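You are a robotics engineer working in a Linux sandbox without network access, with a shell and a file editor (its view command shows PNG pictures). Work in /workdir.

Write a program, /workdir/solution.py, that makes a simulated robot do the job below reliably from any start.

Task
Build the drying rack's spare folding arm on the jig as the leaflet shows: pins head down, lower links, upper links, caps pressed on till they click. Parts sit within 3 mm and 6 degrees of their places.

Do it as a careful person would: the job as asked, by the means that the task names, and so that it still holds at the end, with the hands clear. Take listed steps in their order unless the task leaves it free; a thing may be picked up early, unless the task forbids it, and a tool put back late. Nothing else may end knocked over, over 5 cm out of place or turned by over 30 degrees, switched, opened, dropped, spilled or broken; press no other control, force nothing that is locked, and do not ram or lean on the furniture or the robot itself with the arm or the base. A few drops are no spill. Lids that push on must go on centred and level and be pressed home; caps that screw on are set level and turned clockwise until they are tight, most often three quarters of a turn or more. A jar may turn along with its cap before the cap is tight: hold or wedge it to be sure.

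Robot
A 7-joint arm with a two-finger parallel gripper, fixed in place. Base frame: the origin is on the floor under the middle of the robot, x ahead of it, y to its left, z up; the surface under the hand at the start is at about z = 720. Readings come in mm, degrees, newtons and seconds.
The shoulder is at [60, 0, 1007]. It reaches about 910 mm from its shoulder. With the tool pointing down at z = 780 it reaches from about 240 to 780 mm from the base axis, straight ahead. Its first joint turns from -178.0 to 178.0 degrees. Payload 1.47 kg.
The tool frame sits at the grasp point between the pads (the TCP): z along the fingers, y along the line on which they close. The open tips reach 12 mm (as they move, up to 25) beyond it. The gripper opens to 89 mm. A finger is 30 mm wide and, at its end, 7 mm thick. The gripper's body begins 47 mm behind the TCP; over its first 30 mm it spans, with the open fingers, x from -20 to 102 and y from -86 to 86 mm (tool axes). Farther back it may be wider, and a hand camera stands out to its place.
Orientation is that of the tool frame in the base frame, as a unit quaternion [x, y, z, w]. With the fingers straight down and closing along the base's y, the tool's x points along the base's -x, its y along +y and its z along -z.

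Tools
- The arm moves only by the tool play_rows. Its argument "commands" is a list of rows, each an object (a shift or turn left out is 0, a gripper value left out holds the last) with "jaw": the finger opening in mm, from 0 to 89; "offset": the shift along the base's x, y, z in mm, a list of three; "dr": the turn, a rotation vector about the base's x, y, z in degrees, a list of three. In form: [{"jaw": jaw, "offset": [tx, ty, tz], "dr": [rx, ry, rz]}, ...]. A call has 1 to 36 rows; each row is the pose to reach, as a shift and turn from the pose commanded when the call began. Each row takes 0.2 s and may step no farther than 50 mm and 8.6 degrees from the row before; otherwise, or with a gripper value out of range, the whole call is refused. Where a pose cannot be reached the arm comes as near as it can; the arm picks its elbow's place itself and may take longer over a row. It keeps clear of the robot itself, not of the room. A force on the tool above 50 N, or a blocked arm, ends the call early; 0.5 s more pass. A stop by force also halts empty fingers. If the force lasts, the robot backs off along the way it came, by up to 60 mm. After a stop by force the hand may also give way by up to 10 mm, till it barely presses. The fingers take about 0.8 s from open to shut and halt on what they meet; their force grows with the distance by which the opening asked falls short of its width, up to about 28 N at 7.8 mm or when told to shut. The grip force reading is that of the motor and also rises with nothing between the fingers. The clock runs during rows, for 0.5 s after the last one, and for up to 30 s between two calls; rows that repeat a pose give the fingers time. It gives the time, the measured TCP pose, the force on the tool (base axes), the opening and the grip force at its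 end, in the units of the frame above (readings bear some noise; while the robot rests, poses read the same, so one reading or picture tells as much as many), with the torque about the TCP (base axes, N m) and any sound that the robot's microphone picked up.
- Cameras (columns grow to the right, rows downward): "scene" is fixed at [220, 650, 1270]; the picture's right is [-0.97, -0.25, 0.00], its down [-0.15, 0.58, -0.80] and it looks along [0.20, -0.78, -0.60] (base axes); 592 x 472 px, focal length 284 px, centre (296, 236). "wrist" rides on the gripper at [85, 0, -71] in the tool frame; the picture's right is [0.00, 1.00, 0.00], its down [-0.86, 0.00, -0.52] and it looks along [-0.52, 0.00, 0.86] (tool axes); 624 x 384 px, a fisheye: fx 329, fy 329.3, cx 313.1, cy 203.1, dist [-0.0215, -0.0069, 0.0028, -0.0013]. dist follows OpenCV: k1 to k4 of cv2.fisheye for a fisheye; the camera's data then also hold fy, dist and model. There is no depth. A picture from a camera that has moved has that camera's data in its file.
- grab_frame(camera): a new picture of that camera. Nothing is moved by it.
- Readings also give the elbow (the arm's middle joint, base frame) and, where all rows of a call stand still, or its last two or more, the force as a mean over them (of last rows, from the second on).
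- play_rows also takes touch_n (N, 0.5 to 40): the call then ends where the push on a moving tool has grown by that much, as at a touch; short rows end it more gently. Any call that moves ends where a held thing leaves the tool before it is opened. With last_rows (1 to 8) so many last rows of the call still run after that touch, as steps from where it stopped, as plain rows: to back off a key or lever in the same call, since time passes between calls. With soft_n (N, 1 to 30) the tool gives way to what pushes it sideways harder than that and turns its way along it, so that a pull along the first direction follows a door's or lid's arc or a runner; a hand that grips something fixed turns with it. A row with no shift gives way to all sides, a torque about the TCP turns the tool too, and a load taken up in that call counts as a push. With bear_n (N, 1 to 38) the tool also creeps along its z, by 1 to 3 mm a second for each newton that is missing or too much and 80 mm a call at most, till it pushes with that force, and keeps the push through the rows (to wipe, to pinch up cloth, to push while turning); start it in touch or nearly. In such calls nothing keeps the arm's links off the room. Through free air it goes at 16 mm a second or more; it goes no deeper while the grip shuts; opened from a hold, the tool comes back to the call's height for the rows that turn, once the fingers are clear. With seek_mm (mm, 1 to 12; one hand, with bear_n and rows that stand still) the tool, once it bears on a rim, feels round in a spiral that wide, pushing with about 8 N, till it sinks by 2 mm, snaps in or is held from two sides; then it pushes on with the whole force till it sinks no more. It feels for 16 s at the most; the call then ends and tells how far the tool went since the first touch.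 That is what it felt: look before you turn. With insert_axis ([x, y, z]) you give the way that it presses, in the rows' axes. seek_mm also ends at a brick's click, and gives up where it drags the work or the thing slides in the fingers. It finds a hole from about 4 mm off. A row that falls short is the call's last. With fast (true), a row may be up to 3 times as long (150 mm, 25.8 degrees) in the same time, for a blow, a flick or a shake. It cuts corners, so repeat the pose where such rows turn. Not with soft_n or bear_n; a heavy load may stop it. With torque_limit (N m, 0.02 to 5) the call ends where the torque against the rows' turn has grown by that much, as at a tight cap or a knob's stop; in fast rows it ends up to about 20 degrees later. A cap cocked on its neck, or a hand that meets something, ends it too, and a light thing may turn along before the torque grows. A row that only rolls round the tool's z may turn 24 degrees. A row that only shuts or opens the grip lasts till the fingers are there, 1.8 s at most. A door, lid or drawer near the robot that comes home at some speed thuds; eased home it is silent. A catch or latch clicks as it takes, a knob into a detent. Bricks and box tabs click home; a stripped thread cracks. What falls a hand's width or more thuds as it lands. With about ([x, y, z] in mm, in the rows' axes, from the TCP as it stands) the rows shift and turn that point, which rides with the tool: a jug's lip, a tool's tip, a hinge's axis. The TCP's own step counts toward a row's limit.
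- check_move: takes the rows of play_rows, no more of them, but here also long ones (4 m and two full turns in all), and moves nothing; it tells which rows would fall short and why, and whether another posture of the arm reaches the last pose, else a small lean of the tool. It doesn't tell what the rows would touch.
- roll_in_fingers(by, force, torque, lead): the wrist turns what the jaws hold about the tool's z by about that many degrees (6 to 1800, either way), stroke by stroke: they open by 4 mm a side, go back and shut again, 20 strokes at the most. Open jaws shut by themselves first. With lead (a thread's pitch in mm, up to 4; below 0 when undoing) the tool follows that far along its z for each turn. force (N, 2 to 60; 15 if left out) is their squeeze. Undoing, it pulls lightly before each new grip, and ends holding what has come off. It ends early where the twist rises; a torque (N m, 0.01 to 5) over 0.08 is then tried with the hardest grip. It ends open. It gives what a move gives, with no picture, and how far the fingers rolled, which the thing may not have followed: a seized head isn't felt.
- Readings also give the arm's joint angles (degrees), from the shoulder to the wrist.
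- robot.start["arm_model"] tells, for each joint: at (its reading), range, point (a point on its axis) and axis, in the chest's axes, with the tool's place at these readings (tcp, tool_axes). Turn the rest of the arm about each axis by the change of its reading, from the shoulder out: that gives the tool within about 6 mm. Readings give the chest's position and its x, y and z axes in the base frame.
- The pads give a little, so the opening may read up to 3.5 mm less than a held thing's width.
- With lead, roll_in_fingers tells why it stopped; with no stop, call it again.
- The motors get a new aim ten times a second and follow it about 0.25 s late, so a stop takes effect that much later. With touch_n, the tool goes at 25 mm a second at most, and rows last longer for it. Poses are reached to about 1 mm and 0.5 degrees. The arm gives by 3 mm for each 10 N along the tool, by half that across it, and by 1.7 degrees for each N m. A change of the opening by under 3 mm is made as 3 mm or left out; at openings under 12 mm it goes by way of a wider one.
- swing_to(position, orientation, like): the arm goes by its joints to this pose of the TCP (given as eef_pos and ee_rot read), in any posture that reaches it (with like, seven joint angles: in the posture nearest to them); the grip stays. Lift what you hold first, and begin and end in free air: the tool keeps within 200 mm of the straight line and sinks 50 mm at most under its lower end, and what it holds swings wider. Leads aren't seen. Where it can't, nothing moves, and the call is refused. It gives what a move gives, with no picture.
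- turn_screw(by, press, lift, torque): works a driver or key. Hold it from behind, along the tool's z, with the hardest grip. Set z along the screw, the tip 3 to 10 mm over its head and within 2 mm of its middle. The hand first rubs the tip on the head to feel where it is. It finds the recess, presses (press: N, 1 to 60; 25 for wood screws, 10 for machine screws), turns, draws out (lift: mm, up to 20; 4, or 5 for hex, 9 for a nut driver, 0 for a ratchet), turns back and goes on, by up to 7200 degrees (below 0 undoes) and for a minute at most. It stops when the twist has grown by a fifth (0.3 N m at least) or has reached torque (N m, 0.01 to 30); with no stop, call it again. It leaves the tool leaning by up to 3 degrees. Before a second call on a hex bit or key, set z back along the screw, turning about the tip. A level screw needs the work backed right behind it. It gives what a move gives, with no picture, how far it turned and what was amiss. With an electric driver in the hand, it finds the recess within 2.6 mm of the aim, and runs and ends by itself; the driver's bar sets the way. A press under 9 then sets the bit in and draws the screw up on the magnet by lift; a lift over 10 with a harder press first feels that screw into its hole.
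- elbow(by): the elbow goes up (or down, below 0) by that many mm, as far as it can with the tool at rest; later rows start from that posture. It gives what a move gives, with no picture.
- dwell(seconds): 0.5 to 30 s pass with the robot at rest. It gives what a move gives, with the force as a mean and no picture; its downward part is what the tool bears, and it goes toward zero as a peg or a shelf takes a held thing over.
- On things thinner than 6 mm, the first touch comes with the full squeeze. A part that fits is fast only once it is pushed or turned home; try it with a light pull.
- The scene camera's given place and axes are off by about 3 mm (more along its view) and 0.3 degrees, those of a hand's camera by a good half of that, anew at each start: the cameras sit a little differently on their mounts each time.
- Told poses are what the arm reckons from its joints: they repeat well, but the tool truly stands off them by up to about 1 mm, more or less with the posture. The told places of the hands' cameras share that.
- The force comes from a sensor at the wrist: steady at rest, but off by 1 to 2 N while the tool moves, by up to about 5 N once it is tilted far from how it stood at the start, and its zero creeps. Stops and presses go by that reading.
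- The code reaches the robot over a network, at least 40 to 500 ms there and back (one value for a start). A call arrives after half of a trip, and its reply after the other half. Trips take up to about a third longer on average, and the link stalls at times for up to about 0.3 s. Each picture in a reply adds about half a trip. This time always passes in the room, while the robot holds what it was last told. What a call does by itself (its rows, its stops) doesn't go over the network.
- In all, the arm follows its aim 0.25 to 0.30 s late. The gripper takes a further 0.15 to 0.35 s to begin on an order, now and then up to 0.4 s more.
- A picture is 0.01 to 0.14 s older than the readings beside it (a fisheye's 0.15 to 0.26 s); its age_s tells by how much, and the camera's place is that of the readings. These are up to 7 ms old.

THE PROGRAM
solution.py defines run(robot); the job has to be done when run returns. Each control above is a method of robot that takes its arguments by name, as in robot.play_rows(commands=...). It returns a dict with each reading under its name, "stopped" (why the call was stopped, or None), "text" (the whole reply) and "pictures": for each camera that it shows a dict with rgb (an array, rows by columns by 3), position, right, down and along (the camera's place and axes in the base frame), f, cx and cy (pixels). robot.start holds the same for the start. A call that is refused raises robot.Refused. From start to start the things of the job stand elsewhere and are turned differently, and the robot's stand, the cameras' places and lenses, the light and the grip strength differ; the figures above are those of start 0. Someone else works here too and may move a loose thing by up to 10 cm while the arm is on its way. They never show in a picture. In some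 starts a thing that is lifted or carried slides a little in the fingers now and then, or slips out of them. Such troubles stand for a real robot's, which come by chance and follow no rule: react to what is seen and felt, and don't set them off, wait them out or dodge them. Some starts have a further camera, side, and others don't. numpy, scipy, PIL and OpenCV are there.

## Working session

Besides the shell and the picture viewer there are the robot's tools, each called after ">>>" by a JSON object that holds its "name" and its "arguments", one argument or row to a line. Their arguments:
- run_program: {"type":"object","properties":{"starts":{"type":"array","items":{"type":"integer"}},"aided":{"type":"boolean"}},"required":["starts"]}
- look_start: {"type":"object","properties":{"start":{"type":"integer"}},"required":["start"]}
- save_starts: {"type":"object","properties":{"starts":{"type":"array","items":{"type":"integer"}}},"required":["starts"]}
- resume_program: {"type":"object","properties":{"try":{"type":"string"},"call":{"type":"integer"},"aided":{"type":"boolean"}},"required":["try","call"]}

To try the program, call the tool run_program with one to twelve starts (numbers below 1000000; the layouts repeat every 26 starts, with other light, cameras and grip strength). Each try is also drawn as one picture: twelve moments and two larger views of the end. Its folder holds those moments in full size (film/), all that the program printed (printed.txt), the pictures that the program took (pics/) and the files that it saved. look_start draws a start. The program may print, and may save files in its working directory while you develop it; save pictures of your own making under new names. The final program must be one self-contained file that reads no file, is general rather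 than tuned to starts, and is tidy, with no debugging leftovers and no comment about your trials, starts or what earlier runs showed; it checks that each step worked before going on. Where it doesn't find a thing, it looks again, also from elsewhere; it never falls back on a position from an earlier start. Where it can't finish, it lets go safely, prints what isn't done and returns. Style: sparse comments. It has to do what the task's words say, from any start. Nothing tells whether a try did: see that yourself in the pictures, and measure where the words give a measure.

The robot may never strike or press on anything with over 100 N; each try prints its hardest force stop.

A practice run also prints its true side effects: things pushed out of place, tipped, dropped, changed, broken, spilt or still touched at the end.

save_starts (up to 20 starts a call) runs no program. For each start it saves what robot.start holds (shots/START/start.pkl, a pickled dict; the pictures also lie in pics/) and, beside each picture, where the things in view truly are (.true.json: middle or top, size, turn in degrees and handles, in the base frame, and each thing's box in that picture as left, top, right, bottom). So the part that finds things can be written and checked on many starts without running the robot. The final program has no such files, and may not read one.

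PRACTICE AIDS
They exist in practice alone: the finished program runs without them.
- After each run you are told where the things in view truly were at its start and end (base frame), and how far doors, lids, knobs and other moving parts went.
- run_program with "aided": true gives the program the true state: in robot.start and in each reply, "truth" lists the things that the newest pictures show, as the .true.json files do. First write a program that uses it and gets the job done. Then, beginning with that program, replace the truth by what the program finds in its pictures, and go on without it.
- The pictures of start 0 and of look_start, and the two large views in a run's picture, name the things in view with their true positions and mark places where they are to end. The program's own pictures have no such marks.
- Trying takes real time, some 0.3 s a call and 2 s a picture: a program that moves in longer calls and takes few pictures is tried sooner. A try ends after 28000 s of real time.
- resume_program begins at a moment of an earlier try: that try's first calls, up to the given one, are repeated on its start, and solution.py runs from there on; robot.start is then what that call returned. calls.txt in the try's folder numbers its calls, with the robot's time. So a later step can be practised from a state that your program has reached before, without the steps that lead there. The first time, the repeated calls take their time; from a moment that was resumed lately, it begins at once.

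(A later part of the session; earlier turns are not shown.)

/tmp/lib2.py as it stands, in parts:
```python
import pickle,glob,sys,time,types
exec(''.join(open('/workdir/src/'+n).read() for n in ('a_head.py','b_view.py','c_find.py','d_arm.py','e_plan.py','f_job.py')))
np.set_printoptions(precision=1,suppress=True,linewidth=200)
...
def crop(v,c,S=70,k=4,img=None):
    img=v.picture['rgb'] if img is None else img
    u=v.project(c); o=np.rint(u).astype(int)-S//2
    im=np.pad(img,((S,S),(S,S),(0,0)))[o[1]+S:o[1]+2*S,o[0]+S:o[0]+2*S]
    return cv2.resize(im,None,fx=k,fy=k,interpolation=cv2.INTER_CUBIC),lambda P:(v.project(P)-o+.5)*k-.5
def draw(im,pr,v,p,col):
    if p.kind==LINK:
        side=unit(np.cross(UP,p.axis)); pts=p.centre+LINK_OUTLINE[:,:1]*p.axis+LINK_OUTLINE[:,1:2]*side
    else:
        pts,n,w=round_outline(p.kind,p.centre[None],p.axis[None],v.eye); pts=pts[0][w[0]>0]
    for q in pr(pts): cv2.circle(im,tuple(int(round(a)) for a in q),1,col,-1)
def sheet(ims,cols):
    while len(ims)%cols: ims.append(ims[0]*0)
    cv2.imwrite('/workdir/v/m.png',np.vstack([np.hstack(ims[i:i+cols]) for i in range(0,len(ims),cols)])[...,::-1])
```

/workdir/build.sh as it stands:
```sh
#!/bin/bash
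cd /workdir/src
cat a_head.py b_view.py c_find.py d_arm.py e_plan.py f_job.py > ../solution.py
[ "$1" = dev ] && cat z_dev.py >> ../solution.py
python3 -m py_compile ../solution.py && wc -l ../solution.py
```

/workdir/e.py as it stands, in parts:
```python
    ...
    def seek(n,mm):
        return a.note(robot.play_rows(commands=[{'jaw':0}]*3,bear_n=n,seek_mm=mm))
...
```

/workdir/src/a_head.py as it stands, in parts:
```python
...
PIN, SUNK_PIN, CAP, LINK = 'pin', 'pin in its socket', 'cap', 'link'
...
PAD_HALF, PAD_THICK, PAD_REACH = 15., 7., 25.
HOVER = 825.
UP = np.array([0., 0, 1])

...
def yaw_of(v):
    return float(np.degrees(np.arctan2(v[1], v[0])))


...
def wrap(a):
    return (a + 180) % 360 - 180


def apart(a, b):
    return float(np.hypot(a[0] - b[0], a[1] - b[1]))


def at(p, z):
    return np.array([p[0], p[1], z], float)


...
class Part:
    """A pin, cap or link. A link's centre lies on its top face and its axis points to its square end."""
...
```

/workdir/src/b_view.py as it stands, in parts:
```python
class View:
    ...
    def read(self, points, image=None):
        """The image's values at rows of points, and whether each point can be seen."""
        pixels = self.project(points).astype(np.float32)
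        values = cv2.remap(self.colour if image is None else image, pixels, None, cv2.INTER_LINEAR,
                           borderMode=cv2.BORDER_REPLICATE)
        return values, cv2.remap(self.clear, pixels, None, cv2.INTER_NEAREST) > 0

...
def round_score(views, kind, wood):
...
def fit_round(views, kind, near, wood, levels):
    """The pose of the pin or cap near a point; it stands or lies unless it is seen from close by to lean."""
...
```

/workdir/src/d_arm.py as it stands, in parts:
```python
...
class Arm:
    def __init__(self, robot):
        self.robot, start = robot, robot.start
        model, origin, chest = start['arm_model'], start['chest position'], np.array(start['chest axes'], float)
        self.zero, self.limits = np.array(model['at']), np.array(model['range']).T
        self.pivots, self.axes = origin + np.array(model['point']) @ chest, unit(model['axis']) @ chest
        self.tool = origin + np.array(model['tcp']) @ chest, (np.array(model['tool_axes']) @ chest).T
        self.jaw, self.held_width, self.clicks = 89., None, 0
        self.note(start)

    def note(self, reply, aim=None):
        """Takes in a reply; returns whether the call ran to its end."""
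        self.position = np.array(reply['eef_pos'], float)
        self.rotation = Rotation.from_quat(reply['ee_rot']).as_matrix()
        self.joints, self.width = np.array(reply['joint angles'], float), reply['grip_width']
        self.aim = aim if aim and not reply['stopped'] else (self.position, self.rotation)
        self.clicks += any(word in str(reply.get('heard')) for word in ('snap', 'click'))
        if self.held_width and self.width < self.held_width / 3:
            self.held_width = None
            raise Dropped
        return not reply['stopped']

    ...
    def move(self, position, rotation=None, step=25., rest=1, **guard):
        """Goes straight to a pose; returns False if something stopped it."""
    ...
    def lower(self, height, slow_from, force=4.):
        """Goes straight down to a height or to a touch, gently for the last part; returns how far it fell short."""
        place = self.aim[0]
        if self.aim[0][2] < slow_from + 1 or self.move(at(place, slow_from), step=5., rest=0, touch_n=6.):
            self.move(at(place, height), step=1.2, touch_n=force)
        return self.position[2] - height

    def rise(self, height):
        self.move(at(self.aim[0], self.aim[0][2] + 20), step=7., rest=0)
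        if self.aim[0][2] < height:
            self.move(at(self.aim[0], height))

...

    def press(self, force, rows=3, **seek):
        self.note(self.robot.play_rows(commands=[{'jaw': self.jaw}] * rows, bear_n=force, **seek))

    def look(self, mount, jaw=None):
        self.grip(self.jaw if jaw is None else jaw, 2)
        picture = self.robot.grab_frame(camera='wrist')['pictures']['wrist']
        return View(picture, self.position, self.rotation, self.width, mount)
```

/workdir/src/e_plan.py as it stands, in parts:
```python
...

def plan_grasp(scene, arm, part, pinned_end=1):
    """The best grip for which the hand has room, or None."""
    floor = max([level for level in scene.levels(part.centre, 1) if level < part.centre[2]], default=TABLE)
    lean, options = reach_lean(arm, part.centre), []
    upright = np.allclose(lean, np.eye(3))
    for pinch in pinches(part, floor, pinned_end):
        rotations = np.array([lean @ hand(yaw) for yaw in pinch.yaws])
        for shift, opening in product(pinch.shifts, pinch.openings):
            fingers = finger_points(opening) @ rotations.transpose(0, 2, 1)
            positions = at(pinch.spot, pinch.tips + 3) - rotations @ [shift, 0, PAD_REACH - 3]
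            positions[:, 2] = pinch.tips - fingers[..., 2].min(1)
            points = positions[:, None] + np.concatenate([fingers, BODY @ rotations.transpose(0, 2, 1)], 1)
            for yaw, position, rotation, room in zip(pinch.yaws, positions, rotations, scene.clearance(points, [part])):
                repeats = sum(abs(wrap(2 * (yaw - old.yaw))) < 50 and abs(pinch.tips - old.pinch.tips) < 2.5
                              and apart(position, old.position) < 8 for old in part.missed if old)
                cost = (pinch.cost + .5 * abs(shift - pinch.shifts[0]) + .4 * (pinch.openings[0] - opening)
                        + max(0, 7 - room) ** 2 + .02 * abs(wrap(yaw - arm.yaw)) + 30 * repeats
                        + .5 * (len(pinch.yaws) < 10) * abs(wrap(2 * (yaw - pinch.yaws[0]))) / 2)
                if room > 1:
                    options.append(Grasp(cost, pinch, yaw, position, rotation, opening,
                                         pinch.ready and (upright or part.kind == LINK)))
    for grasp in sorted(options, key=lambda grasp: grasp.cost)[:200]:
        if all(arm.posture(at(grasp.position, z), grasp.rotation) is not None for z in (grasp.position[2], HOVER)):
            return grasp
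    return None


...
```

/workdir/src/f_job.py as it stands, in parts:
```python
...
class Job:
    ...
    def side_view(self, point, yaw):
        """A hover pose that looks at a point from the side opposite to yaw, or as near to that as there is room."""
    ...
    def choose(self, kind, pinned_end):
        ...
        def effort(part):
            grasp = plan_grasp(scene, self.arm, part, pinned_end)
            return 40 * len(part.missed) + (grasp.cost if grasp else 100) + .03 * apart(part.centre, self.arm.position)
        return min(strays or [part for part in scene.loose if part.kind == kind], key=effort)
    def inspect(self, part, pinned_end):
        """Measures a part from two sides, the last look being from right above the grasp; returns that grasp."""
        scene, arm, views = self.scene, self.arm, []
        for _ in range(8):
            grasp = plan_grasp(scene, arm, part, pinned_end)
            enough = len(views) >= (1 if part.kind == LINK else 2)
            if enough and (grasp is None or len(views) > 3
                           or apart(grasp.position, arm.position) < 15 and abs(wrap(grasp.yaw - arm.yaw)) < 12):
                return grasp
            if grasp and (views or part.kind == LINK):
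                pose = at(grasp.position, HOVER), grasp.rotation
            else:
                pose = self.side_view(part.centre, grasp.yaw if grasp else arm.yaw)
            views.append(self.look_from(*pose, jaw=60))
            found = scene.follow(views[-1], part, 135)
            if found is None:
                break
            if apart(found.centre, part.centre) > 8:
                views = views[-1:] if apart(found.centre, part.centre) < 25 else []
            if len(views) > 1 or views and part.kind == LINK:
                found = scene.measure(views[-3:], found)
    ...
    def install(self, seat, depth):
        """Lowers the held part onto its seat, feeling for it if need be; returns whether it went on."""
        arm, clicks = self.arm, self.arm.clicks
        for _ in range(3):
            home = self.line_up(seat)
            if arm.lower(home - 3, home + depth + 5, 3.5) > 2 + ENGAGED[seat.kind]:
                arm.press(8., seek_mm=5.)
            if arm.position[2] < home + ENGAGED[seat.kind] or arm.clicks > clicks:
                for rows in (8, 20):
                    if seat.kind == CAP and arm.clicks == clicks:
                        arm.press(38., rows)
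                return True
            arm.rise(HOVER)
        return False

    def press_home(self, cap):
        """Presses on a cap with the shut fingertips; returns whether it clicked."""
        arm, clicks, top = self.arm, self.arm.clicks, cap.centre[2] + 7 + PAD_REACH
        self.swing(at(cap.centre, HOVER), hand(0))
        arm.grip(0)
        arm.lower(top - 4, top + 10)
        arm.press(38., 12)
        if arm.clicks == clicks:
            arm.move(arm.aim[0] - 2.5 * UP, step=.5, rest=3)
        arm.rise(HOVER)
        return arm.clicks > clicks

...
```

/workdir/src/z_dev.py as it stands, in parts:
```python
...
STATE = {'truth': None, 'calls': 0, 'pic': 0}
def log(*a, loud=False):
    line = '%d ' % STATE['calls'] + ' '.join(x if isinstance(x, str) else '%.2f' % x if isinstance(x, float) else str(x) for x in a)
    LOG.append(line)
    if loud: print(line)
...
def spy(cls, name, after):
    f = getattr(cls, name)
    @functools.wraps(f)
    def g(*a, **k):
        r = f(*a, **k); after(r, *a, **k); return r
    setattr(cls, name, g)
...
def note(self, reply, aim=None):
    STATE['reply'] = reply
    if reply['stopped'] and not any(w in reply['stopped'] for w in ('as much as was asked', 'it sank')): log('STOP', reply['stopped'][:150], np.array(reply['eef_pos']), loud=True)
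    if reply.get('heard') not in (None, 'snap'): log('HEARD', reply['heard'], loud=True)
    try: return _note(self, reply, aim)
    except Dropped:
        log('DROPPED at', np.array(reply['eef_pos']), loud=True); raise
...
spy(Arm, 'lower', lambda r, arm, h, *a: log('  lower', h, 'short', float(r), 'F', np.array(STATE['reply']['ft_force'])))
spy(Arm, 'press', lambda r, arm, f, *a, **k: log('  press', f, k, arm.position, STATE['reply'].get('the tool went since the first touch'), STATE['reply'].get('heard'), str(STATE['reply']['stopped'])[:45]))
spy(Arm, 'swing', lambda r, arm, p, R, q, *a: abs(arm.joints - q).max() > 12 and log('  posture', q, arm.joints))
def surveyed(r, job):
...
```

```bash
cd /workdir && grep -v '^3[0-9] ' runs/014_start19/log.txt | cut -c1-150 | sed -n '16,200p' | grep -v ' jig '
```

```text
82   install pin True
90   verify pin True
96 inspect pin [586.8 260.  742. ] t0 y0 s0.38 (err [-1.2 -0.   0. ] T0) cost 0/0 yaw 0 z 764.0 open 26 ready
99   lower 764.00 short -0.50 F [-0.3 -0.1  0.5]
102   take pin 7.90 [ 0.2  0.  21.7]
105   held pin true-prior [ 1.5 -0.2  0.6] after [ 1.5 -0.2  0.6] tilt 0
108   lower 777.70 short 2.70 F [-0.4  0.4  1.2]
108   install pin True
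116   verify pin True
122 inspect pin [ 560.7 -433.9  733.5] t0 y0 s0.29 (err [-5.3  0.1 -8.5] T0) cost 6/6 yaw 0 z 760.5 open 26 ready
125   lower 760.46 short -0.36 F [-0.1  0.2  0.7]
128   take pin 7.90 [ 0.1  0.  26.7]
131   held pin true-prior [ 4.7 -0.2 -8.3] after [ 4.7 -0.2 -8.3] tilt 0
134   lower 782.74 short 0.46 F [-0.1 -0.2  1.7]
134   install pin True
142   verify pin False
148 inspect pin [525.1 -29.3 758.7] t31 y172 s0.29 (err [ 2.1 -0.3  2.7] T78) cost 31/27 yaw 352 z 779.0 open 26 
151   lower 779.00 short 0.00 F [0.  0.3 0.5]
153 STOP stopped in row 3: the held thing left the tool; the commanded pose is now the measured one [524.  -29.4 797.4]
153 DROPPED at [524.  -29.4 797.4]
160   verify pin False
169 inspect pin [522.5 -28.8 755.5] t79 y174 s0.29 (err [-1.5  0.2 -0.5] T78) cost 41/25 yaw 354 z 778.2 open 28 
172   lower 778.20 short -0.40 F [0.1 0.3 0.5]
175   take pin 15.60 [-9.9  0.  22.4]
175   aside pin tilt 0.00 [408.  -39.9 752.6]
178   lower 747.60 short 4.50 F [0.4 0.2 0.7]
187 inspect pin [407.9 -26.  726.7] t103 y91 s0.29 (err [-0.1  0.   0.7] T103) cost 0/0 yaw 91 z 746.2 open 28 
190   lower 746.20 short 0.30 F [-0.1 -0.1  0.8]
193   take pin 7.60 [-9.4  0.  19.8]
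193   aside pin tilt 72.00 [408.  -45.9 750.3]
196   lower 745.28 short 5.32 F [-0.2  0.2  0.8]
205 inspect pin [407.5 -34.7 733. ] t0 y0 s0.29 (err [-0.5  0.3  0. ] T0) cost 0/0 yaw 90 z 755.0 open 26 ready
208   lower 755.00 short -0.30 F [ 0.  -0.1  1. ]
211   take pin 7.60 [-0.   0.  21.8]
214   held pin true-prior [ 0.1 -0.3  0.2] after [ 0.1 -0.3  0.2] tilt 0
217   lower 777.80 short 3.30 F [0.5 0.  0.9]
217   install pin True
225   verify pin True
228 inspect link [ 627.  -325.1  746. ] t90 y90 s0.66 (err [-1.  -0.1  0.5] T0) cost 3/3 yaw -90 z 765.0 open 36 ready
231   lower 765.00 short 0.20 F [ 0.  -0.1  0.8]
234   take link 19.90 [-26.7   0.   19.4]
237   held link true-prior [-0.3 -0.3 -0.1] after [-0.3 -0.3 -0.1] tilt 0
240   lower 773.40 short 2.90 F [-0.2 -0.3  1.6]
240   install link True
245   verify link True
248 inspect link [627.3 265.7 746. ] t90 y90 s0.66 (err [-0.7  0.7  0.5] T0) cost 3/3 yaw 90 z 765.0 open 36 ready
251   lower 765.00 short -0.30 F [ 0.3 -0.1  1. ]
254   take link 19.90 [-26.9   0.   18.9]
257   held link true-prior [-1.7  0.4  2.5] after [-0.4  0.4 -1.2] tilt 3
257   SLID [-1.3 -0.   3.7] 1.81
260   lower 775.70 short 2.00 F [ 0.2 -0.2  1.4]
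260   install link True
265   verify link True
268 inspect link [ 682.2 -325.4  746. ] t90 y90 s0.66 (err [-0.8 -0.4  0.5] T0) cost 3/3 yaw -90 z 765.0 open 36 ready
271   lower 765.00 short 0.00 F [ 0.1 -0.3  1.1]
273 STOP stopped in row 3: the held thing left the tool; the commanded pose is now the measured one [ 682.5 -352.1  785.1]
273 DROPPED at [ 682.5 -352.1  785.1]
278 inspect link [ 682.2 -326.2  746. ] t90 y91 s0.66 (err [-0.8 -0.2  0.5] T0) cost 5/3 yaw -89 z 765.0 open 36 ready
281   lower 765.00 short 0.20 F [0.1 0.  1.2]
284   take link 19.90 [-27.4   0.   19.4]
287   held link true-prior [-0.5  0.1  0.4] after [-0.5  0.1  0.4] tilt 0
290   lower 778.40 short 3.10 F [ 0.2 -0.2  1.4]
290   install link True
295   verify link True
298 inspect link [682.5 265.5 746. ] t90 y90 s0.65 (err [-0.5  0.5  0.5] T0) cost 3/3 yaw 90 z 765.0 open 36 ready
301   lower 765.00 short 0.20 F [-0.3  0.2  1.1]
304   take link 19.90 [-26.9   0.   19.2]
307   held link true-prior [-0.3  0.1  0.1] after [-0.3  0.1  0.1] tilt 0
310   lower 778.20 short 3.30 F [0.3 0.  1.6]
310   install link True
315   verify link True
321 inspect cap [ 470.3 -299.9  730.5] t27 y-108 s0.39 (err [-0.7  1.1  3.5] T0) cost 0/0 yaw 260 z 748.0 open 34 
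324   lower 748.00 short -0.10 F [ 0.1 -0.2  1.1]
327   take cap 18.80 [ 0.1  0.  17.6]
327   aside cap tilt 13.95 [408.  -25.7 745.9]
330   lower 740.95 short 8.15 F [0.1 0.6 1.3]
339 inspect cap [407.9 -35.1 730.6] t28 y67 s0.39 (err [-1.1 -1.1  3.6] T0) cost 0/0 yaw 60 z 748.0 open 34 
342   lower 748.00 short 0.00 F [0.2 0.5 1.3]
345   take cap 18.80 [-0.2 -0.  17.5]
345   aside cap tilt 14.25 [408.  -34.1 746. ]
348   lower 741.01 short 7.99 F [ 0.2 -0.1  1.1]
357 inspect cap [406.9 -25.7 730.6] t28 y-54 s0.39 (err [-1.1  0.3  3.6] T0) cost 0/0 yaw 300 z 748.0 open 34 
360   lower 748.00 short 0.70 F [0.2 0.1 1.1]
363   take cap 18.80 [-0.1  0.  18.2]
363   aside cap tilt 16.31 [408.  -24.9 746.2]
366   lower 741.24 short 8.36 F [0.3 0.  1.3]
375 inspect cap [408.3 -36.2 730.6] t28 y68 s0.39 (err [-0.7 -0.2  3.6] T0) cost 0/0 yaw 60 z 748.0 open 34 
378   lower 748.00 short 0.10 F [-0.2  0.5  1. ]
381   take cap 18.80 [-0.3  0.  17.6]
381   aside cap tilt 14.59 [408.  -34.1 746.1]
384   lower 741.06 short 8.24 F [0.  0.2 0.9]
393 inspect cap [407.7 -26.2 730.5] t27 y-71 s0.39 (err [-1.3  0.8  3.5] T0) cost 0/0 yaw 300 z 748.0 open 34 
396   lower 748.00 short -0.10 F [0.3 0.4 1.1]
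399   take cap 18.80 [-0.4  0.  17.5]
399   aside cap tilt 14.06 [408.  -26.2 745.9]
402   lower 740.94 short 8.16 F [0.2 0.1 1.3]
411 inspect cap [408.5 -34.1 727. ] t0 y0 s0.39 (err [-0.5  0.9  0. ] T0) cost 0/0 yaw 60 z 748.0 open 34 ready
414   lower 748.00 short -0.20 F [0.  0.1 1.2]
417   take cap 18.80 [-0.3 -0.  20.9]
420   held cap true-prior [ 0.2 -0.6 -0.4] after [ 0.2 -0.6 -0.4] tilt 0
423   lower 787.90 short 3.20 F [-0.1  0.   1.8]
424   press 38.00 {} [646.1 -30.3 786.2] None snap None
424   install cap True
435 inspect cap [ 402.5 -289.4  727. ] t0 y0 s0.35 (err [-1.5  0.6  0. ] T0) cost 0/0 yaw 210 z 748.0 open 34 ready
438   lower 748.00 short 0.10 F [-0.1  0.2  1.4]
441   take cap 18.80 [ 0.4  0.  21.3]
444   held cap true-prior [-0.4  0.1 -0.3] after [-0.4  0.1 -0.3] tilt 0
447   lower 788.30 short 3.30 F [-0.4  0.6  1.6]
448   press 38.00 {} [590.5  29.7 786.5] None snap None
448   install cap True
457 inspect cap [455.2 310.9 730.8] t30 y156 s0.38 (err [-0.8  0.9  1.8] T86) cost 0/0 yaw 150 z 748.0 open 34 
460   lower 748.00 short -0.20 F [-0.3  0.2  1. ]
463   take cap 19.60 [ 0.1  0.  17.2]
463   aside cap tilt 14.31 [408.  -34.3 745.9]
464 STOP the held thing left the tool; the commanded pose is now the measured one [449.   34.9 828. ]
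464 DROPPED at [449.   34.9 828. ]
474 inspect cap [492.5  54.4 727. ] t0 y0 s0.38 (err [-0.5  0.4  0. ] T0) cost 5/0 yaw 0 z 748.0 open 34 ready
477   lower 748.00 short 0.30 F [0.  0.1 1. ]
480   take cap 18.80 [ 8.9 -0.  21.4]
483   held cap true-prior [ 0.8 -0.6 -0.8] after [ 0.8 -0.6 -0.8] tilt 0
486   lower 788.40 short 3.30 F [-0.2  0.1  1.9]
487   press 38.00 {} [581.3 -90.5 786.4] None snap None
487   install cap True
498 inspect cap [521.7 392.3 727. ] t0 y0 s0.37 (err [-0.3  0.3  0. ] T0) cost 5/0 yaw 270 z 748.0 open 34 ready
501   lower 748.00 short 0.20 F [-0.1  0.3  1. ]
504   take cap 18.80 [ 8.5  0.  20.5]
507   held cap true-prior [ 1.  -0.2 -0. ] after [ 1.  -0.2 -0. ] tilt 0
510   lower 787.50 short 3.60 F [-0.1  0.2  1.2]
511   press 38.00 {} [527.3 -30.3 786.1] None None None
512   press 38.00 {} [527.4 -30.2 786.1] None None None
512   install cap True
520   verify cap True
524   lower 798.00 short 3.50 F [-0.5  0.4  2.1]
525   press 38.00 {} [534.1 -30.1 799.8] None snap None
527   press_home True
```

```bash
cd /workdir && cat > solution.py <<'E'
import numpy as np
from scipy.spatial.transform import Rotation as R
np.set_printoptions(precision=2, suppress=True)
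def run(robot):
    r0 = R.from_quat(robot.start['ee_rot'])
    def show(n, r):
        print(n, r['eef_pos'], (R.from_quat(r['ee_rot']) * r0.inv()).as_rotvec(degrees=True), r['ft_force'], r['ft_torque'], r['grip_width'], r.get('heard'), r['stopped'])
    show('start', robot.start)
    r = robot.play_rows(commands=[{'jaw': 0}] * 8, bear_n=38.); show('bear', r); print(r['text'][:900])
    show('dwell', robot.dwell(seconds=1))
    show('bear', robot.play_rows(commands=[{'jaw': 0}] * 20, bear_n=38.))
    show('still', robot.play_rows(commands=[{'jaw': 0}] * 3))
    show('open', robot.play_rows(commands=[{'jaw': 29}] * 5))
    show('up', robot.play_rows(commands=[{'jaw': 29, 'offset': [0, 0, 7 * k]} for k in range(1, 5)]))
    robot.grab_frame(camera='wrist')
E
```

```text
(no output)
```

>>> {"name": "resume_program", "arguments": {
  "try": "014_start0",
  "call": 327,
  "aided": true
}}

```text
start 0: the program ran to its end; ended at 605 s after 7 calls; force stops 0; side effects: none; picture: runs/015_start0/film.png
truly, at the start (base frame, mm): pivot pin middle [477.0, 273.0, 742.0], turned 90.0 degrees; pivot pin middle [529.0, 203.0, 742.0], turned 11.0 degrees; pivot pin middle [371.0, -247.0, 733.0], turned 127.0 degrees; pivot pin middle [529.0, -210.0, 742.0], turned 78.0 degrees; flat link middle [591.0, 312.0, 743.0], turned -95.0 degrees; flat link middle [578.0, -275.0, 743.0], turned -90.0 degrees; flat link middle [646.0, 307.0, 743.0], turned -95.0 degrees; flat link middle [633.0, -275.0, 743.0], turned -90.0 degrees; pin cap middle [447.0, 330.0, 727.0], turned -22.0 degrees; pin cap middle [555.0, 360.0, 736.0], turned 127.0 degrees; pin cap middle [527.0, -351.0, 736.0], turned -136.0 degrees; pin cap middle [463.0, -266.0, 736.0],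 turned 15.0 degrees; blue parts board middle [558.0, -275.0, 730.0], turned -90.0 degrees; link jig middle [538.0, 20.0, 736.0], turned -90.0 degrees
truly, at the end (base frame, mm): flat link middle [538.0, -40.0, 754.0], turned -48.0 degrees; flat link middle [537.0, 80.0, 754.0], turned -48.0 degrees; flat link middle [538.0, -40.0, 759.0], turned -132.0 degrees; flat link middle [537.0, 80.0, 759.0], turned -132.0 degrees; pin cap middle [538.0, -40.0, 770.0], turned 177.0 degrees; pin cap middle [538.0, 80.0, 770.0], turned -42.0 degrees; pin cap middle [483.0, 20.0, 771.0], turned 26.0 degrees; pin cap middle [593.0, 20.0, 770.0], turned 113.0 degrees; link jig middle [538.0, 20.0, 736.0], turned -90.0 degrees; blue parts board middle [558.0, -275.0, 730.0], turned -90.0 degrees; green parts board middle [572.0, 314.0, 730.0], turned -95.0 degrees
start [483.4, 19.6, 791.2] [0. 0. 0.] [0.6, 0.9, 0.0] [-0.12, 0.07, -0.01] 18.8 None stopped in row 15: the force on the tool changed by as much as was asked; the commanded pose now lies on the row's line, as far along as the tool got
bear [486.9, 20.0, 786.7] [ 0.34 -0.8  -0.12] [-11.6, -0.4, 37.7] [0.13, 0.27, -0.06] 18.8 snap None
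time_s: 591.4
eef_pos: [486.9, 20.0, 786.7]
ee_rot: [1.0, -0.002, 0.006, -0.004]
ft_force: [-11.6, -0.4, 37.7]
mean force: [-8.21, 0.05, 29.04]
ft_torque: [0.13, 0.27, -0.06]
grip_width: 18.8
grasp_force: 27.6
joint angles: [0.3, 10.6, 2.2, 138.2, 0.1, 30.5, 2.6]
elbow: [166.0, 3.1, 1285.0]
joints allow a turn about the tool's z of: [220.0, -220.0]
chest position: [-0.9, 0.0, 1007.0]
chest axes: [[1.0, 0.0, 0.0009], [0.0, 1.0, 0.0001], [-0.0009, -0.0001, 1.0]]
heard: snap
dwell [486.9, 20.0, 786.7] [ 0.34 -0.8  -0.12] [-11.6, -0.5, 37.7] [0.15, 0.27, -0.05] 18.8 None None
bear [487.0, 20.1, 786.7] [ 0.34 -0.8  -0.12] [-10.6, -0.4, 36.6] [0.15, 0.28, -0.04] 18.8 None None
still [487.0, 20.1, 786.7] [ 0.34 -0.69 -0.12] [-10.7, -0.4, 36.6] [0.15, 0.28, -0.05] 18.8 None None
open [487.1, 20.0, 788.3] [ 0.34 -0.69 -0.12] [0.6, 0.7, -0.5] [-0.09, 0.07, -0.01] 29.2 pop None
up [482.2, 19.7, 796.3] [-0.23  0.    0.  ] [0.5, 1.2, -0.5] [-0.17, 0.05, -0.02] 29.2 None None
```

```bash
cd /workdir && cat > solution.py <<'E'
import numpy as np
from scipy.spatial.transform import Rotation as R
np.set_printoptions(precision=2, suppress=True)
def run(robot):
    r0 = R.from_quat(robot.start['ee_rot'])
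    def show(n, r):
        print(n, r['eef_pos'], (R.from_quat(r['ee_rot']) * r0.inv()).as_rotvec(degrees=True), r['ft_force'], r['ft_torque'], r['grip_width'], r.get('heard'), r['stopped'])
    r = robot.start; show('start', r)
    p0, f0 = np.array(r['eef_pos']), np.array(r['ft_force']); total = np.zeros(3); drift = np.zeros(3)
    for n in range(14):
        step = (p0 - r['eef_pos']) + .15 * (np.array(r['ft_force']) - f0); step[2] = -2.5
        total += step
        r = robot.play_rows(commands=[{'jaw': 0, 'offset': (step * k).tolist()} for k in (.5, 1, 1)]); show(total, r)
        if r.get('heard') or r['ft_force'][2] > 41: break
    back = np.array(r['eef_pos']) - (p0 + total)
    show('back', robot.play_rows(commands=[{'jaw': 0, 'offset': (back * k).tolist()} for k in (.33, .66, 1, 1)]))
    show('open', robot.play_rows(commands=[{'jaw': 29}] * 5))
    show('up', robot.play_rows(commands=[{'jaw': 29, 'offset': [0, 0, 7 * k]} for k in range(1, 5)]))
    robot.grab_frame(camera='wrist')
E
```

```text
(no output)
```

>>> {"name": "resume_program", "arguments": {
  "try": "014_start0",
  "call": 327,
  "aided": true
}}

```text
start 0: the program ran to its end; ended at 601 s after 9 calls; force stops 0; side effects: none; picture: runs/016_start0/film.png
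truly, at the start (base frame, mm): pivot pin middle [477.0, 273.0, 742.0], turned 90.0 degrees; pivot pin middle [529.0, 203.0, 742.0], turned 11.0 degrees; pivot pin middle [371.0, -247.0, 733.0], turned 127.0 degrees; pivot pin middle [529.0, -210.0, 742.0], turned 78.0 degrees; flat link middle [591.0, 312.0, 743.0], turned -95.0 degrees; flat link middle [578.0, -275.0, 743.0], turned -90.0 degrees; flat link middle [646.0, 307.0, 743.0], turned -95.0 degrees; flat link middle [633.0, -275.0, 743.0], turned -90.0 degrees; pin cap middle [447.0, 330.0, 727.0], turned -22.0 degrees; pin cap middle [555.0, 360.0, 736.0], turned 127.0 degrees; pin cap middle [527.0, -351.0, 736.0], turned -136.0 degrees; pin cap middle [463.0, -266.0, 736.0], turned 15.0 degrees; blue parts board middle [558.0, -275.0, 730.0], turned -90.0 degrees; link jig middle [538.0, 20.0, 736.0], turned -90.0 degrees
truly, at the end (base frame, mm): flat link middle [538.0, -40.0, 754.0], turned -47.0 degrees; flat link middle [538.0, 80.0, 754.0], turned -47.0 degrees; flat link middle [538.0, -40.0, 759.0], turned -132.0 degrees; flat link middle [537.0, 80.0, 759.0], turned -132.0 degrees; pin cap middle [538.0, -40.0, 770.0], turned 177.0 degrees; pin cap middle [538.0, 80.0, 770.0], turned -41.0 degrees; pin cap middle [483.0, 20.0, 770.0], turned 18.0 degrees; pin cap middle [593.0, 20.0, 770.0], turned 113.0 degrees; link jig middle [538.0, 20.0, 736.0], turned -90.0 degrees; blue parts board middle [558.0, -275.0, 730.0], turned -90.0 degrees; green parts board middle [572.0, 314.0, 730.0], turned -95.0 degrees
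start [483.4, 19.6, 791.2] [0. 0. 0.] [0.6, 0.9, 0.0] [-0.12, 0.07, -0.01] 18.8 None stopped in row 15: the force on the tool changed by as much as was asked; the commanded pose now lies on the row's line, as far along as the tool got
[ 0.   0.  -2.5] [484.3, 19.6, 791.0] [-0.   -0.11 -0.  ] [0.1, 0.8, 3.3] [-0.11, 0.1, -0.01] 18.8 None None
[-0.98 -0.01 -5.  ] [484.4, 20.0, 790.9] [-0.11 -0.34 -0.  ] [0.0, 0.3, 8.5] [-0.14, 0.1, -0.01] 18.8 None None
[-2.07 -0.5  -7.5 ] [484.6, 19.7, 790.8] [-0.   -0.46  0.11] [-0.4, 1.3, 11.7] [-0.1, 0.12, -0.01] 18.8 None None
[ -3.42  -0.54 -10.  ] [484.4, 19.7, 790.6] [-0.  -0.8 -0. ] [0.0, 0.8, 16.6] [-0.1, 0.1, -0.01] 18.8 None None
[ -4.51  -0.66 -12.5 ] [483.8, 20.0, 789.7] [-0.   -0.92 -0.  ] [-0.1, 1.5, 18.4] [-0.11, 0.12, -0.01] 18.8 snap None
back [483.4, 20.5, 790.0] [-0.11 -0.23 -0.  ] [2.5, 0.0, -0.4] [-0.15, -0.03, 0.0] 18.8 None None
open [483.1, 20.5, 789.8] [-0.11 -0.23 -0.  ] [0.6, 0.8, -0.4] [-0.1, 0.07, 0.0] 29.2 None None
up [482.9, 20.6, 817.5] [-0.11 -0.23 -0.  ] [0.6, 0.8, -0.6] [-0.11, 0.07, -0.01] 29.2 None None
```

```bash
cd /workdir && python3 - <<'E'
def sub(f,a,b):
    s=open('src/'+f).read(); assert s.count(a)==1,(f,a,s.count(a)); open('src/'+f,'w').write(s.replace(a,b))
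def between(f,a,b,new):
    s=open('src/'+f).read(); i=s.index(a); j=s.index(b,i) if b else len(s); open('src/'+f,'w').write(s[:i]+new+s[j:])
between('d_arm.py',"    def press(","    def look(",'''    def seek(self):
        """Feels round for the seat that the held part has just missed."""
        self.note(self.robot.play_rows(commands=[{'jaw': self.jaw}] * 3, bear_n=8., seek_mm=5.))
        self.aim = self.position - GIVE * (self.force[2] - self.tare[2]) * UP, self.rotation

    def push(self, force):
        """Presses down step by step until a click or that force, making up for the arm's give to the side."""
        place, rotation, clicks = self.position, self.rotation, self.clicks
        for _ in range(16):
            load = self.force - self.tare
            if self.clicks > clicks or load[2] > force:
                break
            correction = place - self.position + .15 * load
            self.move(self.aim[0] + at(correction, -3), rotation @ self.rotation.T @ self.aim[1], step=2.)
        self.move(self.position - .5 * UP, self.rotation, step=5.)

''')
sub('d_arm.py',"""        self.clicks += any(word in str(reply.get('heard')) for word in ('snap', 'click'))
""","""        self.force, heard = np.array(reply['ft_force'], float), str(reply.get('heard'))
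        self.clicks += heard.count('snap') + heard.count('click') - heard.count('pop')
""")
sub('d_arm.py',"        self.note(start)\n","        self.note(start)\n        self.tare = self.force\n")
sub('d_arm.py',"        place = self.aim[0]\n","        place, self.tare = self.aim[0], self.force\n")
sub('d_arm.py',"""        if self.aim[0][2] < height:
""","""        self.aim = at(self.aim[0], self.position[2]), self.aim[1]
        if self.aim[0][2] < height:
""")
sub('a_head.py',"HOVER = 825.\n","HOVER, GIVE, PRESS_FORCE = 825., .55, 39.\n")
sub('f_job.py',"arm.press(8., seek_mm=5.)","arm.seek()")
sub('f_job.py',"""                for rows in (8, 20):
                    if seat.kind == CAP and arm.clicks == clicks:
                        arm.press(38., rows)
""","""                if seat.kind == CAP and arm.clicks == clicks:
                    arm.push(PRESS_FORCE)
""")
sub('f_job.py',"""        arm.press(38., 12)
        if arm.clicks == clicks:
            arm.move(arm.aim[0] - 2.5 * UP, step=.5, rest=3)
""","""        arm.push(PRESS_FORCE + 2)
""")
between('z_dev.py',"spy(Arm, 'press'","spy(Arm, 'swing'",'''spy(Arm, 'seek', lambda r, arm: log('  seek', arm.position, arm.force, STATE['reply'].get('the tool went since the first touch'), STATE['reply'].get('heard'), str(STATE['reply']['stopped'])[:45]))
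spy(Arm, 'push', lambda r, arm, f: log('  push', arm.position, 'clicks', arm.clicks, 'peak', STATE.pop('peak', 0.)))
''')
sub('z_dev.py',"    STATE['reply'] = reply\n","    STATE['reply'] = reply; STATE['peak'] = max(STATE.get('peak', 0.), float(reply['ft_force'][2]))\n")
E
cat > /tmp/t12.py <<'E'
exec(open('/tmp/lib2.py').read())
V,wood,jig=load('014_start19'); ims=[]
def truth(v,kind,near):
    return min((t for t in v.r['truth'] if t['name']=={PIN:'pivot pin',CAP:'pin cap'}[kind]),key=lambda t:apart(t['centre'],near))
for calls,kind,near in (((119,122),PIN,[566,-434]),((145,148),PIN,[523,-29]),((318,321),CAP,[471,-301]),((336,339),CAP,[408,-35]),((454,457),CAP,[456,310])):
    vs=[V[c] for c in calls]; t=truth(vs[-1],kind,near); c=np.array(t['centre']); print(t['centre'],t['tilt'],[ (v.eye-c) for v in vs])
    p=fit_round(vs,kind,c,wood,[720,729] if kind==PIN else [720]); print('  ',p.centre-c,'%.0f %.2f'%(p.tilt,p.score), round_score(vs,kind,wood)(np.array([[*c,0,0,1]]),.7))
    for v in vs:
        im,pr=crop(v,c,75,4); ims.append(im.copy()); draw(im,pr,v,p,(255,0,0)); draw(im,pr,v,Part(kind,c,UP),(0,255,0)); ims.append(im)
sheet(ims,4)
E
grep -n '^3[0-9] ' runs/014_start19/log.txt | cut -c1-150; OMP_NUM_THREADS=1 python3 /tmp/t12.py
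```

```text
1:37 survey 1 jig [587.1 -30.  752. ] -0.01 mount [ 1.   2.3 -4.6  0.1  0.1 -0.1] [array([ 606.8, -325.4]), array([606.9, 265.7])]
2:37     link [ 626.8 -324.5  746. ] t90 y90 s0.66 (err [-1.2  0.5  0.5] T0)
3:37     link [627.  264.9 746. ] t90 y90 s0.66 (err [-1.  -0.1  0.5] T0)
4:37     link [ 681.6 -324.4  746. ] t90 y90 s0.66 (err [-1.4  0.6  0.5] T0)
5:37     link [681.7 264.9 746. ] t90 y90 s0.65 (err [-1.3 -0.1  0.5] T0)
6:37     pin [516.8 211.3 742. ] t0 y0 s0.41 (err [-1.2  0.3  0. ] T0)
7:37     pin [ 564.  -235.6  742. ] t0 y0 s0.39 (err [-1.   0.4  0. ] T0)
8:37     pin [587.2 260.2 742. ] t0 y0 s0.38 (err [-0.8  0.2  0. ] T0)
9:37     pin [ 565.  -435.4  742. ] t0 y0 s0.29 (err [-1.  -1.4  0. ] T0)
10:37     cap [ 468.9 -302.3  727. ] t0 y0 s0.39 (err [-2.1 -1.3  0. ] T0)
11:37     cap [452.5 312.3 727. ] t0 y0 s0.38 (err [-3.5  2.3 -2. ] T86)
12:37     cap [520.8 395.2 727. ] t0 y0 s0.37 (err [-1.2  3.2  0. ] T0)
13:37     cap [ 400.9 -292.5  727. ] t0 y0 s0.35 (err [-3.1 -2.5  0. ] T0)
[566.0, -434.0, 742.0] 0 [array([ 84.3,  -3.7, 158.2]), array([ 84.3,  -3.7, 158.2])]
   [-2.5  0.1 -2.9] 0 0.44 [0.3]
[523.0, -29.0, 756.0] 78 [array([ 94.5,  -3. , 144. ]), array([ 94.5,  -3. , 144. ])]
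   [ -8.2   0.  -11.1] 73 0.50 [0.1]
[471.0, -301.0, 727.0] 0 [array([-18.6, -84.9, 172.6]), array([-18.5, -84.9, 172.6])]
   [-0.4  2.3  1.2] 27 0.44 [0.3]
[409.0, -34.0, 727.0] 0 [array([ 43.8,  77. , 173.2]), array([ 43.8,  77. , 173.2])]
   [-1.9 -2.6  0.4] 28 0.44 [0.3]
[456.0, 310.0, 729.0] 86 [array([-76.2,  46.6, 171.5]), array([-76.2,  46.6, 171.5])]
   [-2.   1.5  4.1] 31 0.37 [0.3]
```

View /workdir/v/m.png

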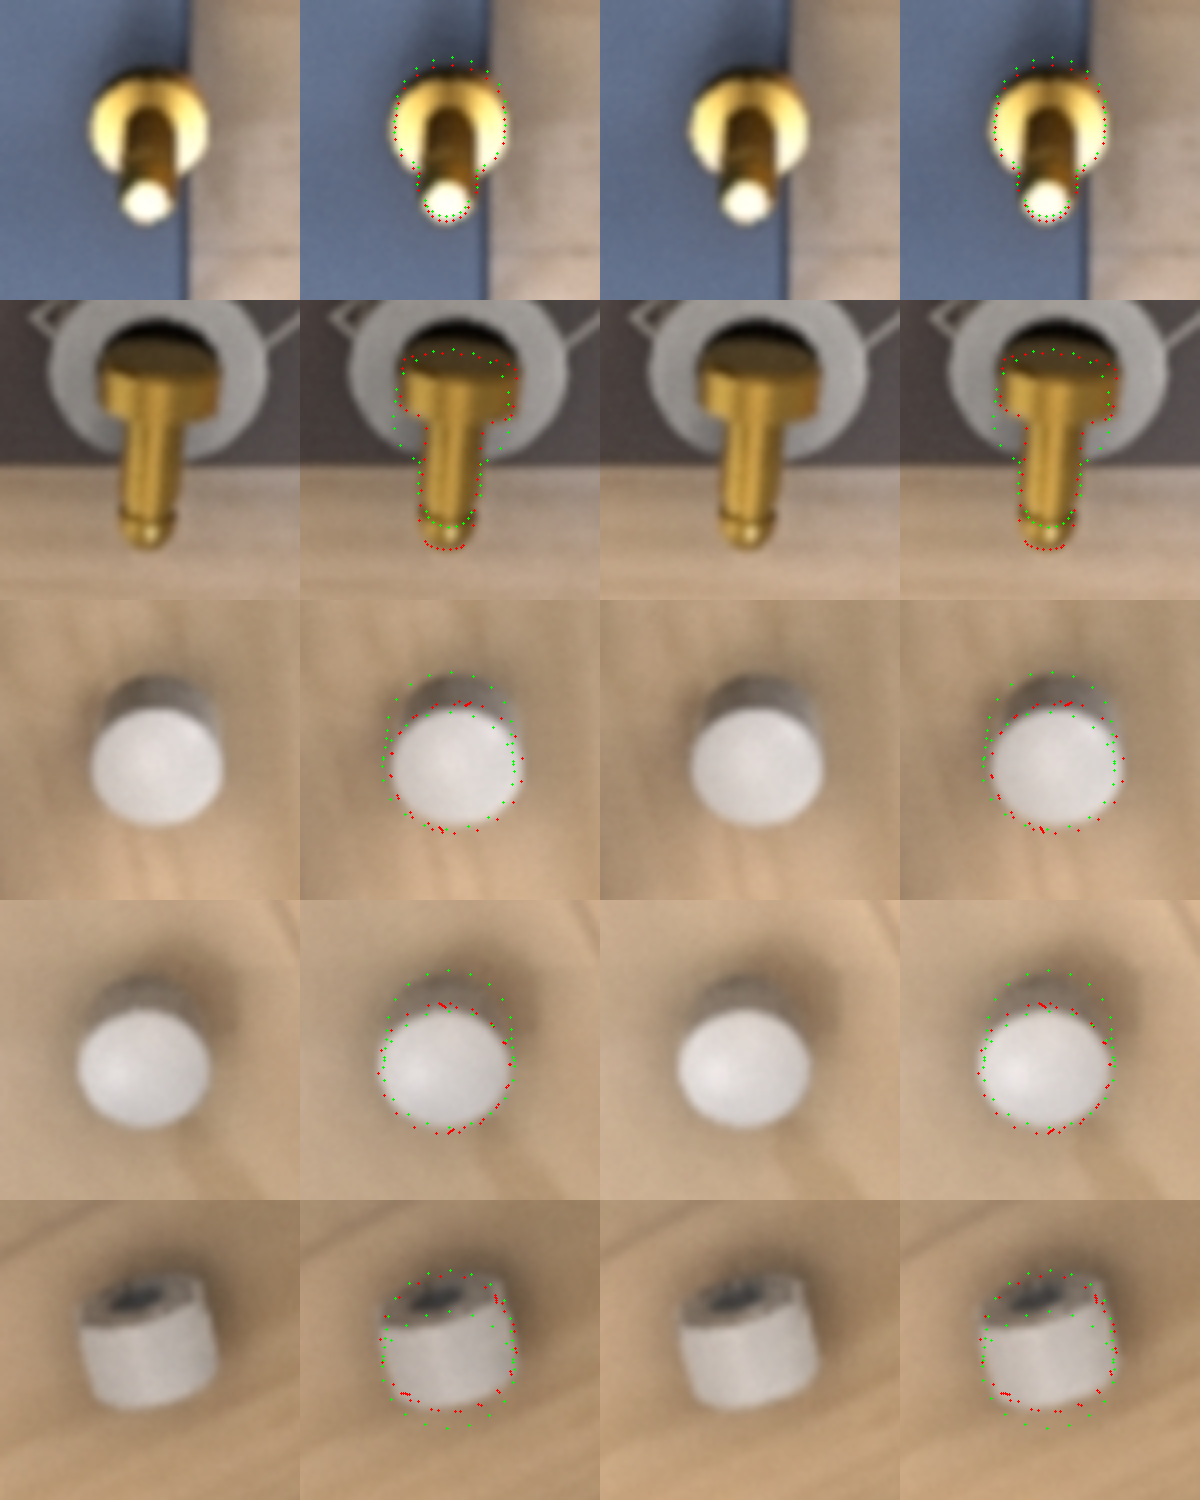

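```bash
cd /workdir && python3 - <<'E'
def sub(f,a,b):
    s=open('src/'+f).read(); assert s.count(a)==1,(f,a,s.count(a)); open('src/'+f,'w').write(s.replace(a,b))
sub('e_plan.py',"def plan_grasp(scene, arm, part, pinned_end=1):","def plan_grasp(scene, arm, part, pinned_end, handy_yaw):")
sub('e_plan.py',"abs(wrap(yaw - arm.yaw))","abs(wrap(yaw - handy_yaw))")
sub('f_job.py',"""            grasp = plan_grasp(scene, self.arm, part, pinned_end)
""","""            grasp = plan_grasp(scene, self.arm, part, pinned_end, 0.)
""")
sub('f_job.py',"""        scene, arm, views = self.scene, self.arm, []
        for _ in range(8):
            grasp = plan_grasp(scene, arm, part, pinned_end)
""","""        scene, arm, views, yaw = self.scene, self.arm, [], yaw_of(part.centre)
        for _ in range(8):
            grasp = plan_grasp(scene, arm, part, pinned_end, yaw)
            yaw = grasp.yaw if grasp else arm.yaw
""")
sub('f_job.py',"pose = self.side_view(part.centre, grasp.yaw if grasp else arm.yaw)","pose = self.side_view(part.centre, yaw)")
E
./build.sh dev
```

```text
1412 ../solution.py
```

>>> {"name": "run_program", "arguments": {
  "starts": [10,15,18,21],
  "aided": true
}}

```text
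start 10: the program ran to its end; ended at 751 s after 430 calls; force stops 0; side effects: none; picture: runs/017_start10/film.png
truly, at the start (base frame, mm): pivot pin middle [475.0, 335.0, 726.0], turned 42.0 degrees; pivot pin middle [665.0, 233.0, 726.0], turned -47.0 degrees; pivot pin middle [583.0, -210.0, 742.0], turned -153.0 degrees; pivot pin middle [738.0, -212.0, 726.0], turned -94.0 degrees; flat link middle [618.0, 365.0, 743.0], turned -91.0 degrees; flat link middle [628.0, -225.0, 743.0], turned -90.0 degrees; flat link middle [673.0, 365.0, 743.0], turned -91.0 degrees; flat link middle [683.0, -225.0, 743.0], turned -90.0 degrees; pin cap middle [567.0, 358.0, 736.0], turned 74.0 degrees; pin cap middle [723.0, 262.0, 727.0], turned 98.0 degrees; pin cap middle [542.0, -192.0, 736.0], turned -95.0 degrees; pin cap middle [587.0, -337.0, 736.0], turned -169.0 degrees
truly, at the end (base frame, mm): flat link middle [589.0, 130.0, 754.0], turned -48.0 degrees; flat link middle [588.0, 131.0, 759.0], turned -133.0 degrees; flat link middle [589.0, 10.0, 759.0], turned -132.0 degrees; flat link middle [589.0, 10.0, 754.0], turned -47.0 degrees; pin cap middle [588.0, 130.0, 770.0], turned 44.0 degrees; pin cap middle [589.0, 10.0, 770.0], turned -71.0 degrees; pin cap middle [643.0, 70.0, 770.0], turned -68.0 degrees; pin cap middle [533.0, 70.0, 770.0], turned -140.0 degrees; link jig middle [588.0, 70.0, 736.0], turned -90.0 degrees; green parts board middle [598.0, 365.0, 730.0], turned -91.0 degrees; blue parts board middle [608.0, -225.0, 730.0], turned -90.0 degrees
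calls 430 robot s 750.9 real s 952 asides 5

start 15: the program ran to its end; ended at 962 s after 535 calls; force stops 0; side effects: none; picture: runs/017_start15/film.png
truly, at the start (base frame, mm): pivot pin middle [450.0, 191.0, 733.0], turned -35.0 degrees; pivot pin middle [640.0, 78.0, 726.0], turned -18.0 degrees; pivot pin middle [497.0, -439.0, 742.0], turned 143.0 degrees; pivot pin middle [610.0, -254.0, 733.0], turned -88.0 degrees; flat link middle [578.0, 215.0, 743.0], turned -90.0 degrees; flat link middle [570.0, -399.0, 743.0], turned -86.0 degrees; flat link middle [633.0, 215.0, 743.0], turned -90.0 degrees; flat link middle [625.0, -395.0, 743.0], turned -86.0 degrees; pin cap middle [570.0, 89.0, 729.0], turned 173.0 degrees; pin cap middle [452.0, 344.0, 727.0], turned 0.0 degrees; pin cap middle [453.0, -404.0, 736.0], turned -152.0 degrees; pin cap middle [527.0, -381.0, 736.0], turned 102.0 degrees; link jig middle [538.0, -80.0, 736.0], turned -90.0 degrees; green parts board middle [558.0, 215.0, 730.0], turned -90.0 degrees
truly, at the end (base frame, mm): flat link middle [538.0, -20.0, 754.0], turned -47.0 degrees; flat link middle [539.0, -20.0, 759.0], turned -132.0 degrees; flat link middle [538.0, -140.0, 754.0], turned -48.0 degrees; flat link middle [538.0, -140.0, 759.0], turned -133.0 degrees; pin cap middle [483.0, -80.0, 770.0], turned 25.0 degrees; pin cap middle [539.0, -140.0, 770.0], turned 113.0 degrees; pin cap middle [538.0, -20.0, 770.0], turned -112.0 degrees; pin cap middle [594.0, -80.0, 770.0], turned 145.0 degrees; link jig middle [538.0, -80.0, 736.0], turned -90.0 degrees; green parts board middle [559.0, 215.0, 730.0], turned -90.0 degrees; blue parts board middle [550.0, -401.0, 730.0], turned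 -85.0 degrees
129   take pin 22.40 None
243 STOP stopped in row 1: the held thing left the tool; the commanded pose is now the measured one [ 572.8 -427.6  790.6]
243 DROPPED at [ 572.8 -427.6  790.6]
255 STOP the held thing left the tool; the commanded pose is now the measured one [ 652.5 -284.5  840.1]
255 DROPPED at [ 652.5 -284.5  840.1]
269   take link 35.90 None
281   held link true-prior [-0.1  1.3  3.8] after [ 1.1  1.3 -0.6] tilt 5
281   SLID [-1.1 -0.   4.4] 2.45
299   take link 35.90 None
397   take cap 34.00 None
411   take cap 27.90 None
533   press_home True
calls 535 robot s 961.7 real s 1200 asides 5

start 18: the program ran to its end; ended at 806 s after 435 calls; force stops 0; side effects: none; picture: runs/017_start18/film.png
truly, at the start (base frame, mm): pivot pin middle [703.0, 165.0, 733.0], turned 120.0 degrees; pivot pin middle [607.0, 304.0, 742.0], turned 121.0 degrees; pivot pin middle [561.0, -269.0, 742.0], turned -117.0 degrees; pivot pin middle [611.0, -142.0, 733.0], turned 167.0 degrees; flat link middle [644.0, 342.0, 743.0], turned -92.0 degrees; flat link middle [628.0, -275.0, 743.0], turned -90.0 degrees; flat link middle [699.0, 340.0, 743.0], turned -92.0 degrees; flat link middle [683.0, -275.0, 743.0], turned -90.0 degrees; pin cap middle [496.0, 345.0, 727.0], turned -138.0 degrees; pin cap middle [529.0, 200.0, 727.0], turned 22.0 degrees; pin cap middle [413.0, -242.0, 727.0], turned -136.0 degrees; pin cap middle [482.0, -240.0, 727.0], turned 38.0 degrees; green parts board middle [624.0, 342.0, 730.0], turned -92.0 degrees; link jig middle [588.0, 20.0, 736.0], turned -90.0 degrees
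truly, at the end (base frame, mm): flat link middle [589.0, -40.0, 754.0], turned -47.0 degrees; flat link middle [588.0, 80.0, 754.0], turned -48.0 degrees; flat link middle [589.0, -40.0, 759.0], turned -132.0 degrees; flat link middle [589.0, 80.0, 759.0], turned -133.0 degrees; pin cap middle [589.0, 80.0, 771.0], turned -156.0 degrees; pin cap middle [534.0, 20.0, 770.0], turned 68.0 degrees; pin cap middle [588.0, -40.0, 770.0], turned 133.0 degrees; pin cap middle [643.0, 20.0, 770.0], turned 65.0 degrees; link jig middle [588.0, 20.0, 736.0], turned -90.0 degrees; blue parts board middle [608.0, -275.0, 730.0], turned -90.0 degrees; green parts board middle [624.0, 342.0, 730.0], turned -92.0 degrees
295   press_home True
369   take cap 34.10 None
calls 435 robot s 805.4 real s 1270 asides 3

start 21: the program ran to its end; ended at 1047 s after 569 calls; force stops 0; side effects: none; picture: runs/017_start21/film.png
truly, at the start (base frame, mm): pivot pin middle [636.0, 135.0, 726.0], turned -133.0 degrees; pivot pin middle [642.0, 402.0, 726.0], turned 4.0 degrees; pivot pin middle [574.0, -317.0, 742.0], turned 150.0 degrees; pivot pin middle [528.0, -244.0, 742.0], turned 21.0 degrees; flat link middle [628.0, 265.0, 743.0], turned -90.0 degrees; flat link middle [628.0, -325.0, 743.0], turned -90.0 degrees; flat link middle [683.0, 265.0, 743.0], turned -90.0 degrees; flat link middle [683.0, -325.0, 743.0], turned -90.0 degrees; pin cap middle [726.0, 232.0, 729.0], turned -105.0 degrees; pin cap middle [518.0, 392.0, 727.0], turned 166.0 degrees; pin cap middle [452.0, -323.0, 727.0], turned 69.0 degrees; pin cap middle [454.0, -394.0, 727.0], turned 51.0 degrees; link jig middle [588.0, -30.0, 736.0], turned -90.0 degrees; blue parts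 board middle [608.0, -325.0, 730.0], turned -90.0 degrees
truly, at the end (base frame, mm): flat link middle [588.0, -90.0, 754.0], turned -48.0 degrees; flat link middle [588.0, 30.0, 754.0], turned -48.0 degrees; flat link middle [588.0, -90.0, 759.0], turned -132.0 degrees; flat link middle [589.0, 30.0, 759.0], turned -133.0 degrees; pin cap middle [588.0, -90.0, 770.0], turned -67.0 degrees; pin cap middle [533.0, -30.0, 770.0], turned -112.0 degrees; pin cap middle [643.0, -30.0, 770.0], turned 107.0 degrees; pin cap middle [588.0, 30.0, 770.0], turned 93.0 degrees; link jig middle [588.0, -30.0, 736.0], turned -90.0 degrees; green parts board middle [608.0, 265.0, 730.0], turned -90.0 degrees; blue parts board middle [608.0, -325.0, 730.0], turned -90.0 degrees
164   take pin 20.00 None
177   take pin 20.00 None
190   take pin 20.00 None
203   take pin 14.80 None
457   held cap true-prior [ 1.8  0.1 -2. ] after [ 1.8  0.1 -2. ] tilt 86
466   held cap true-prior [ 2.1  0.1 -2.6] after [ 2.1  0.1 -2.6] tilt 89
475   held cap true-prior [ 1.5 -0.3 -3.8] after [ 1.5 -0.3 -3.8] tilt 95
481   install cap False
calls 569 robot s 1046.7 real s 1447 asides 8
```

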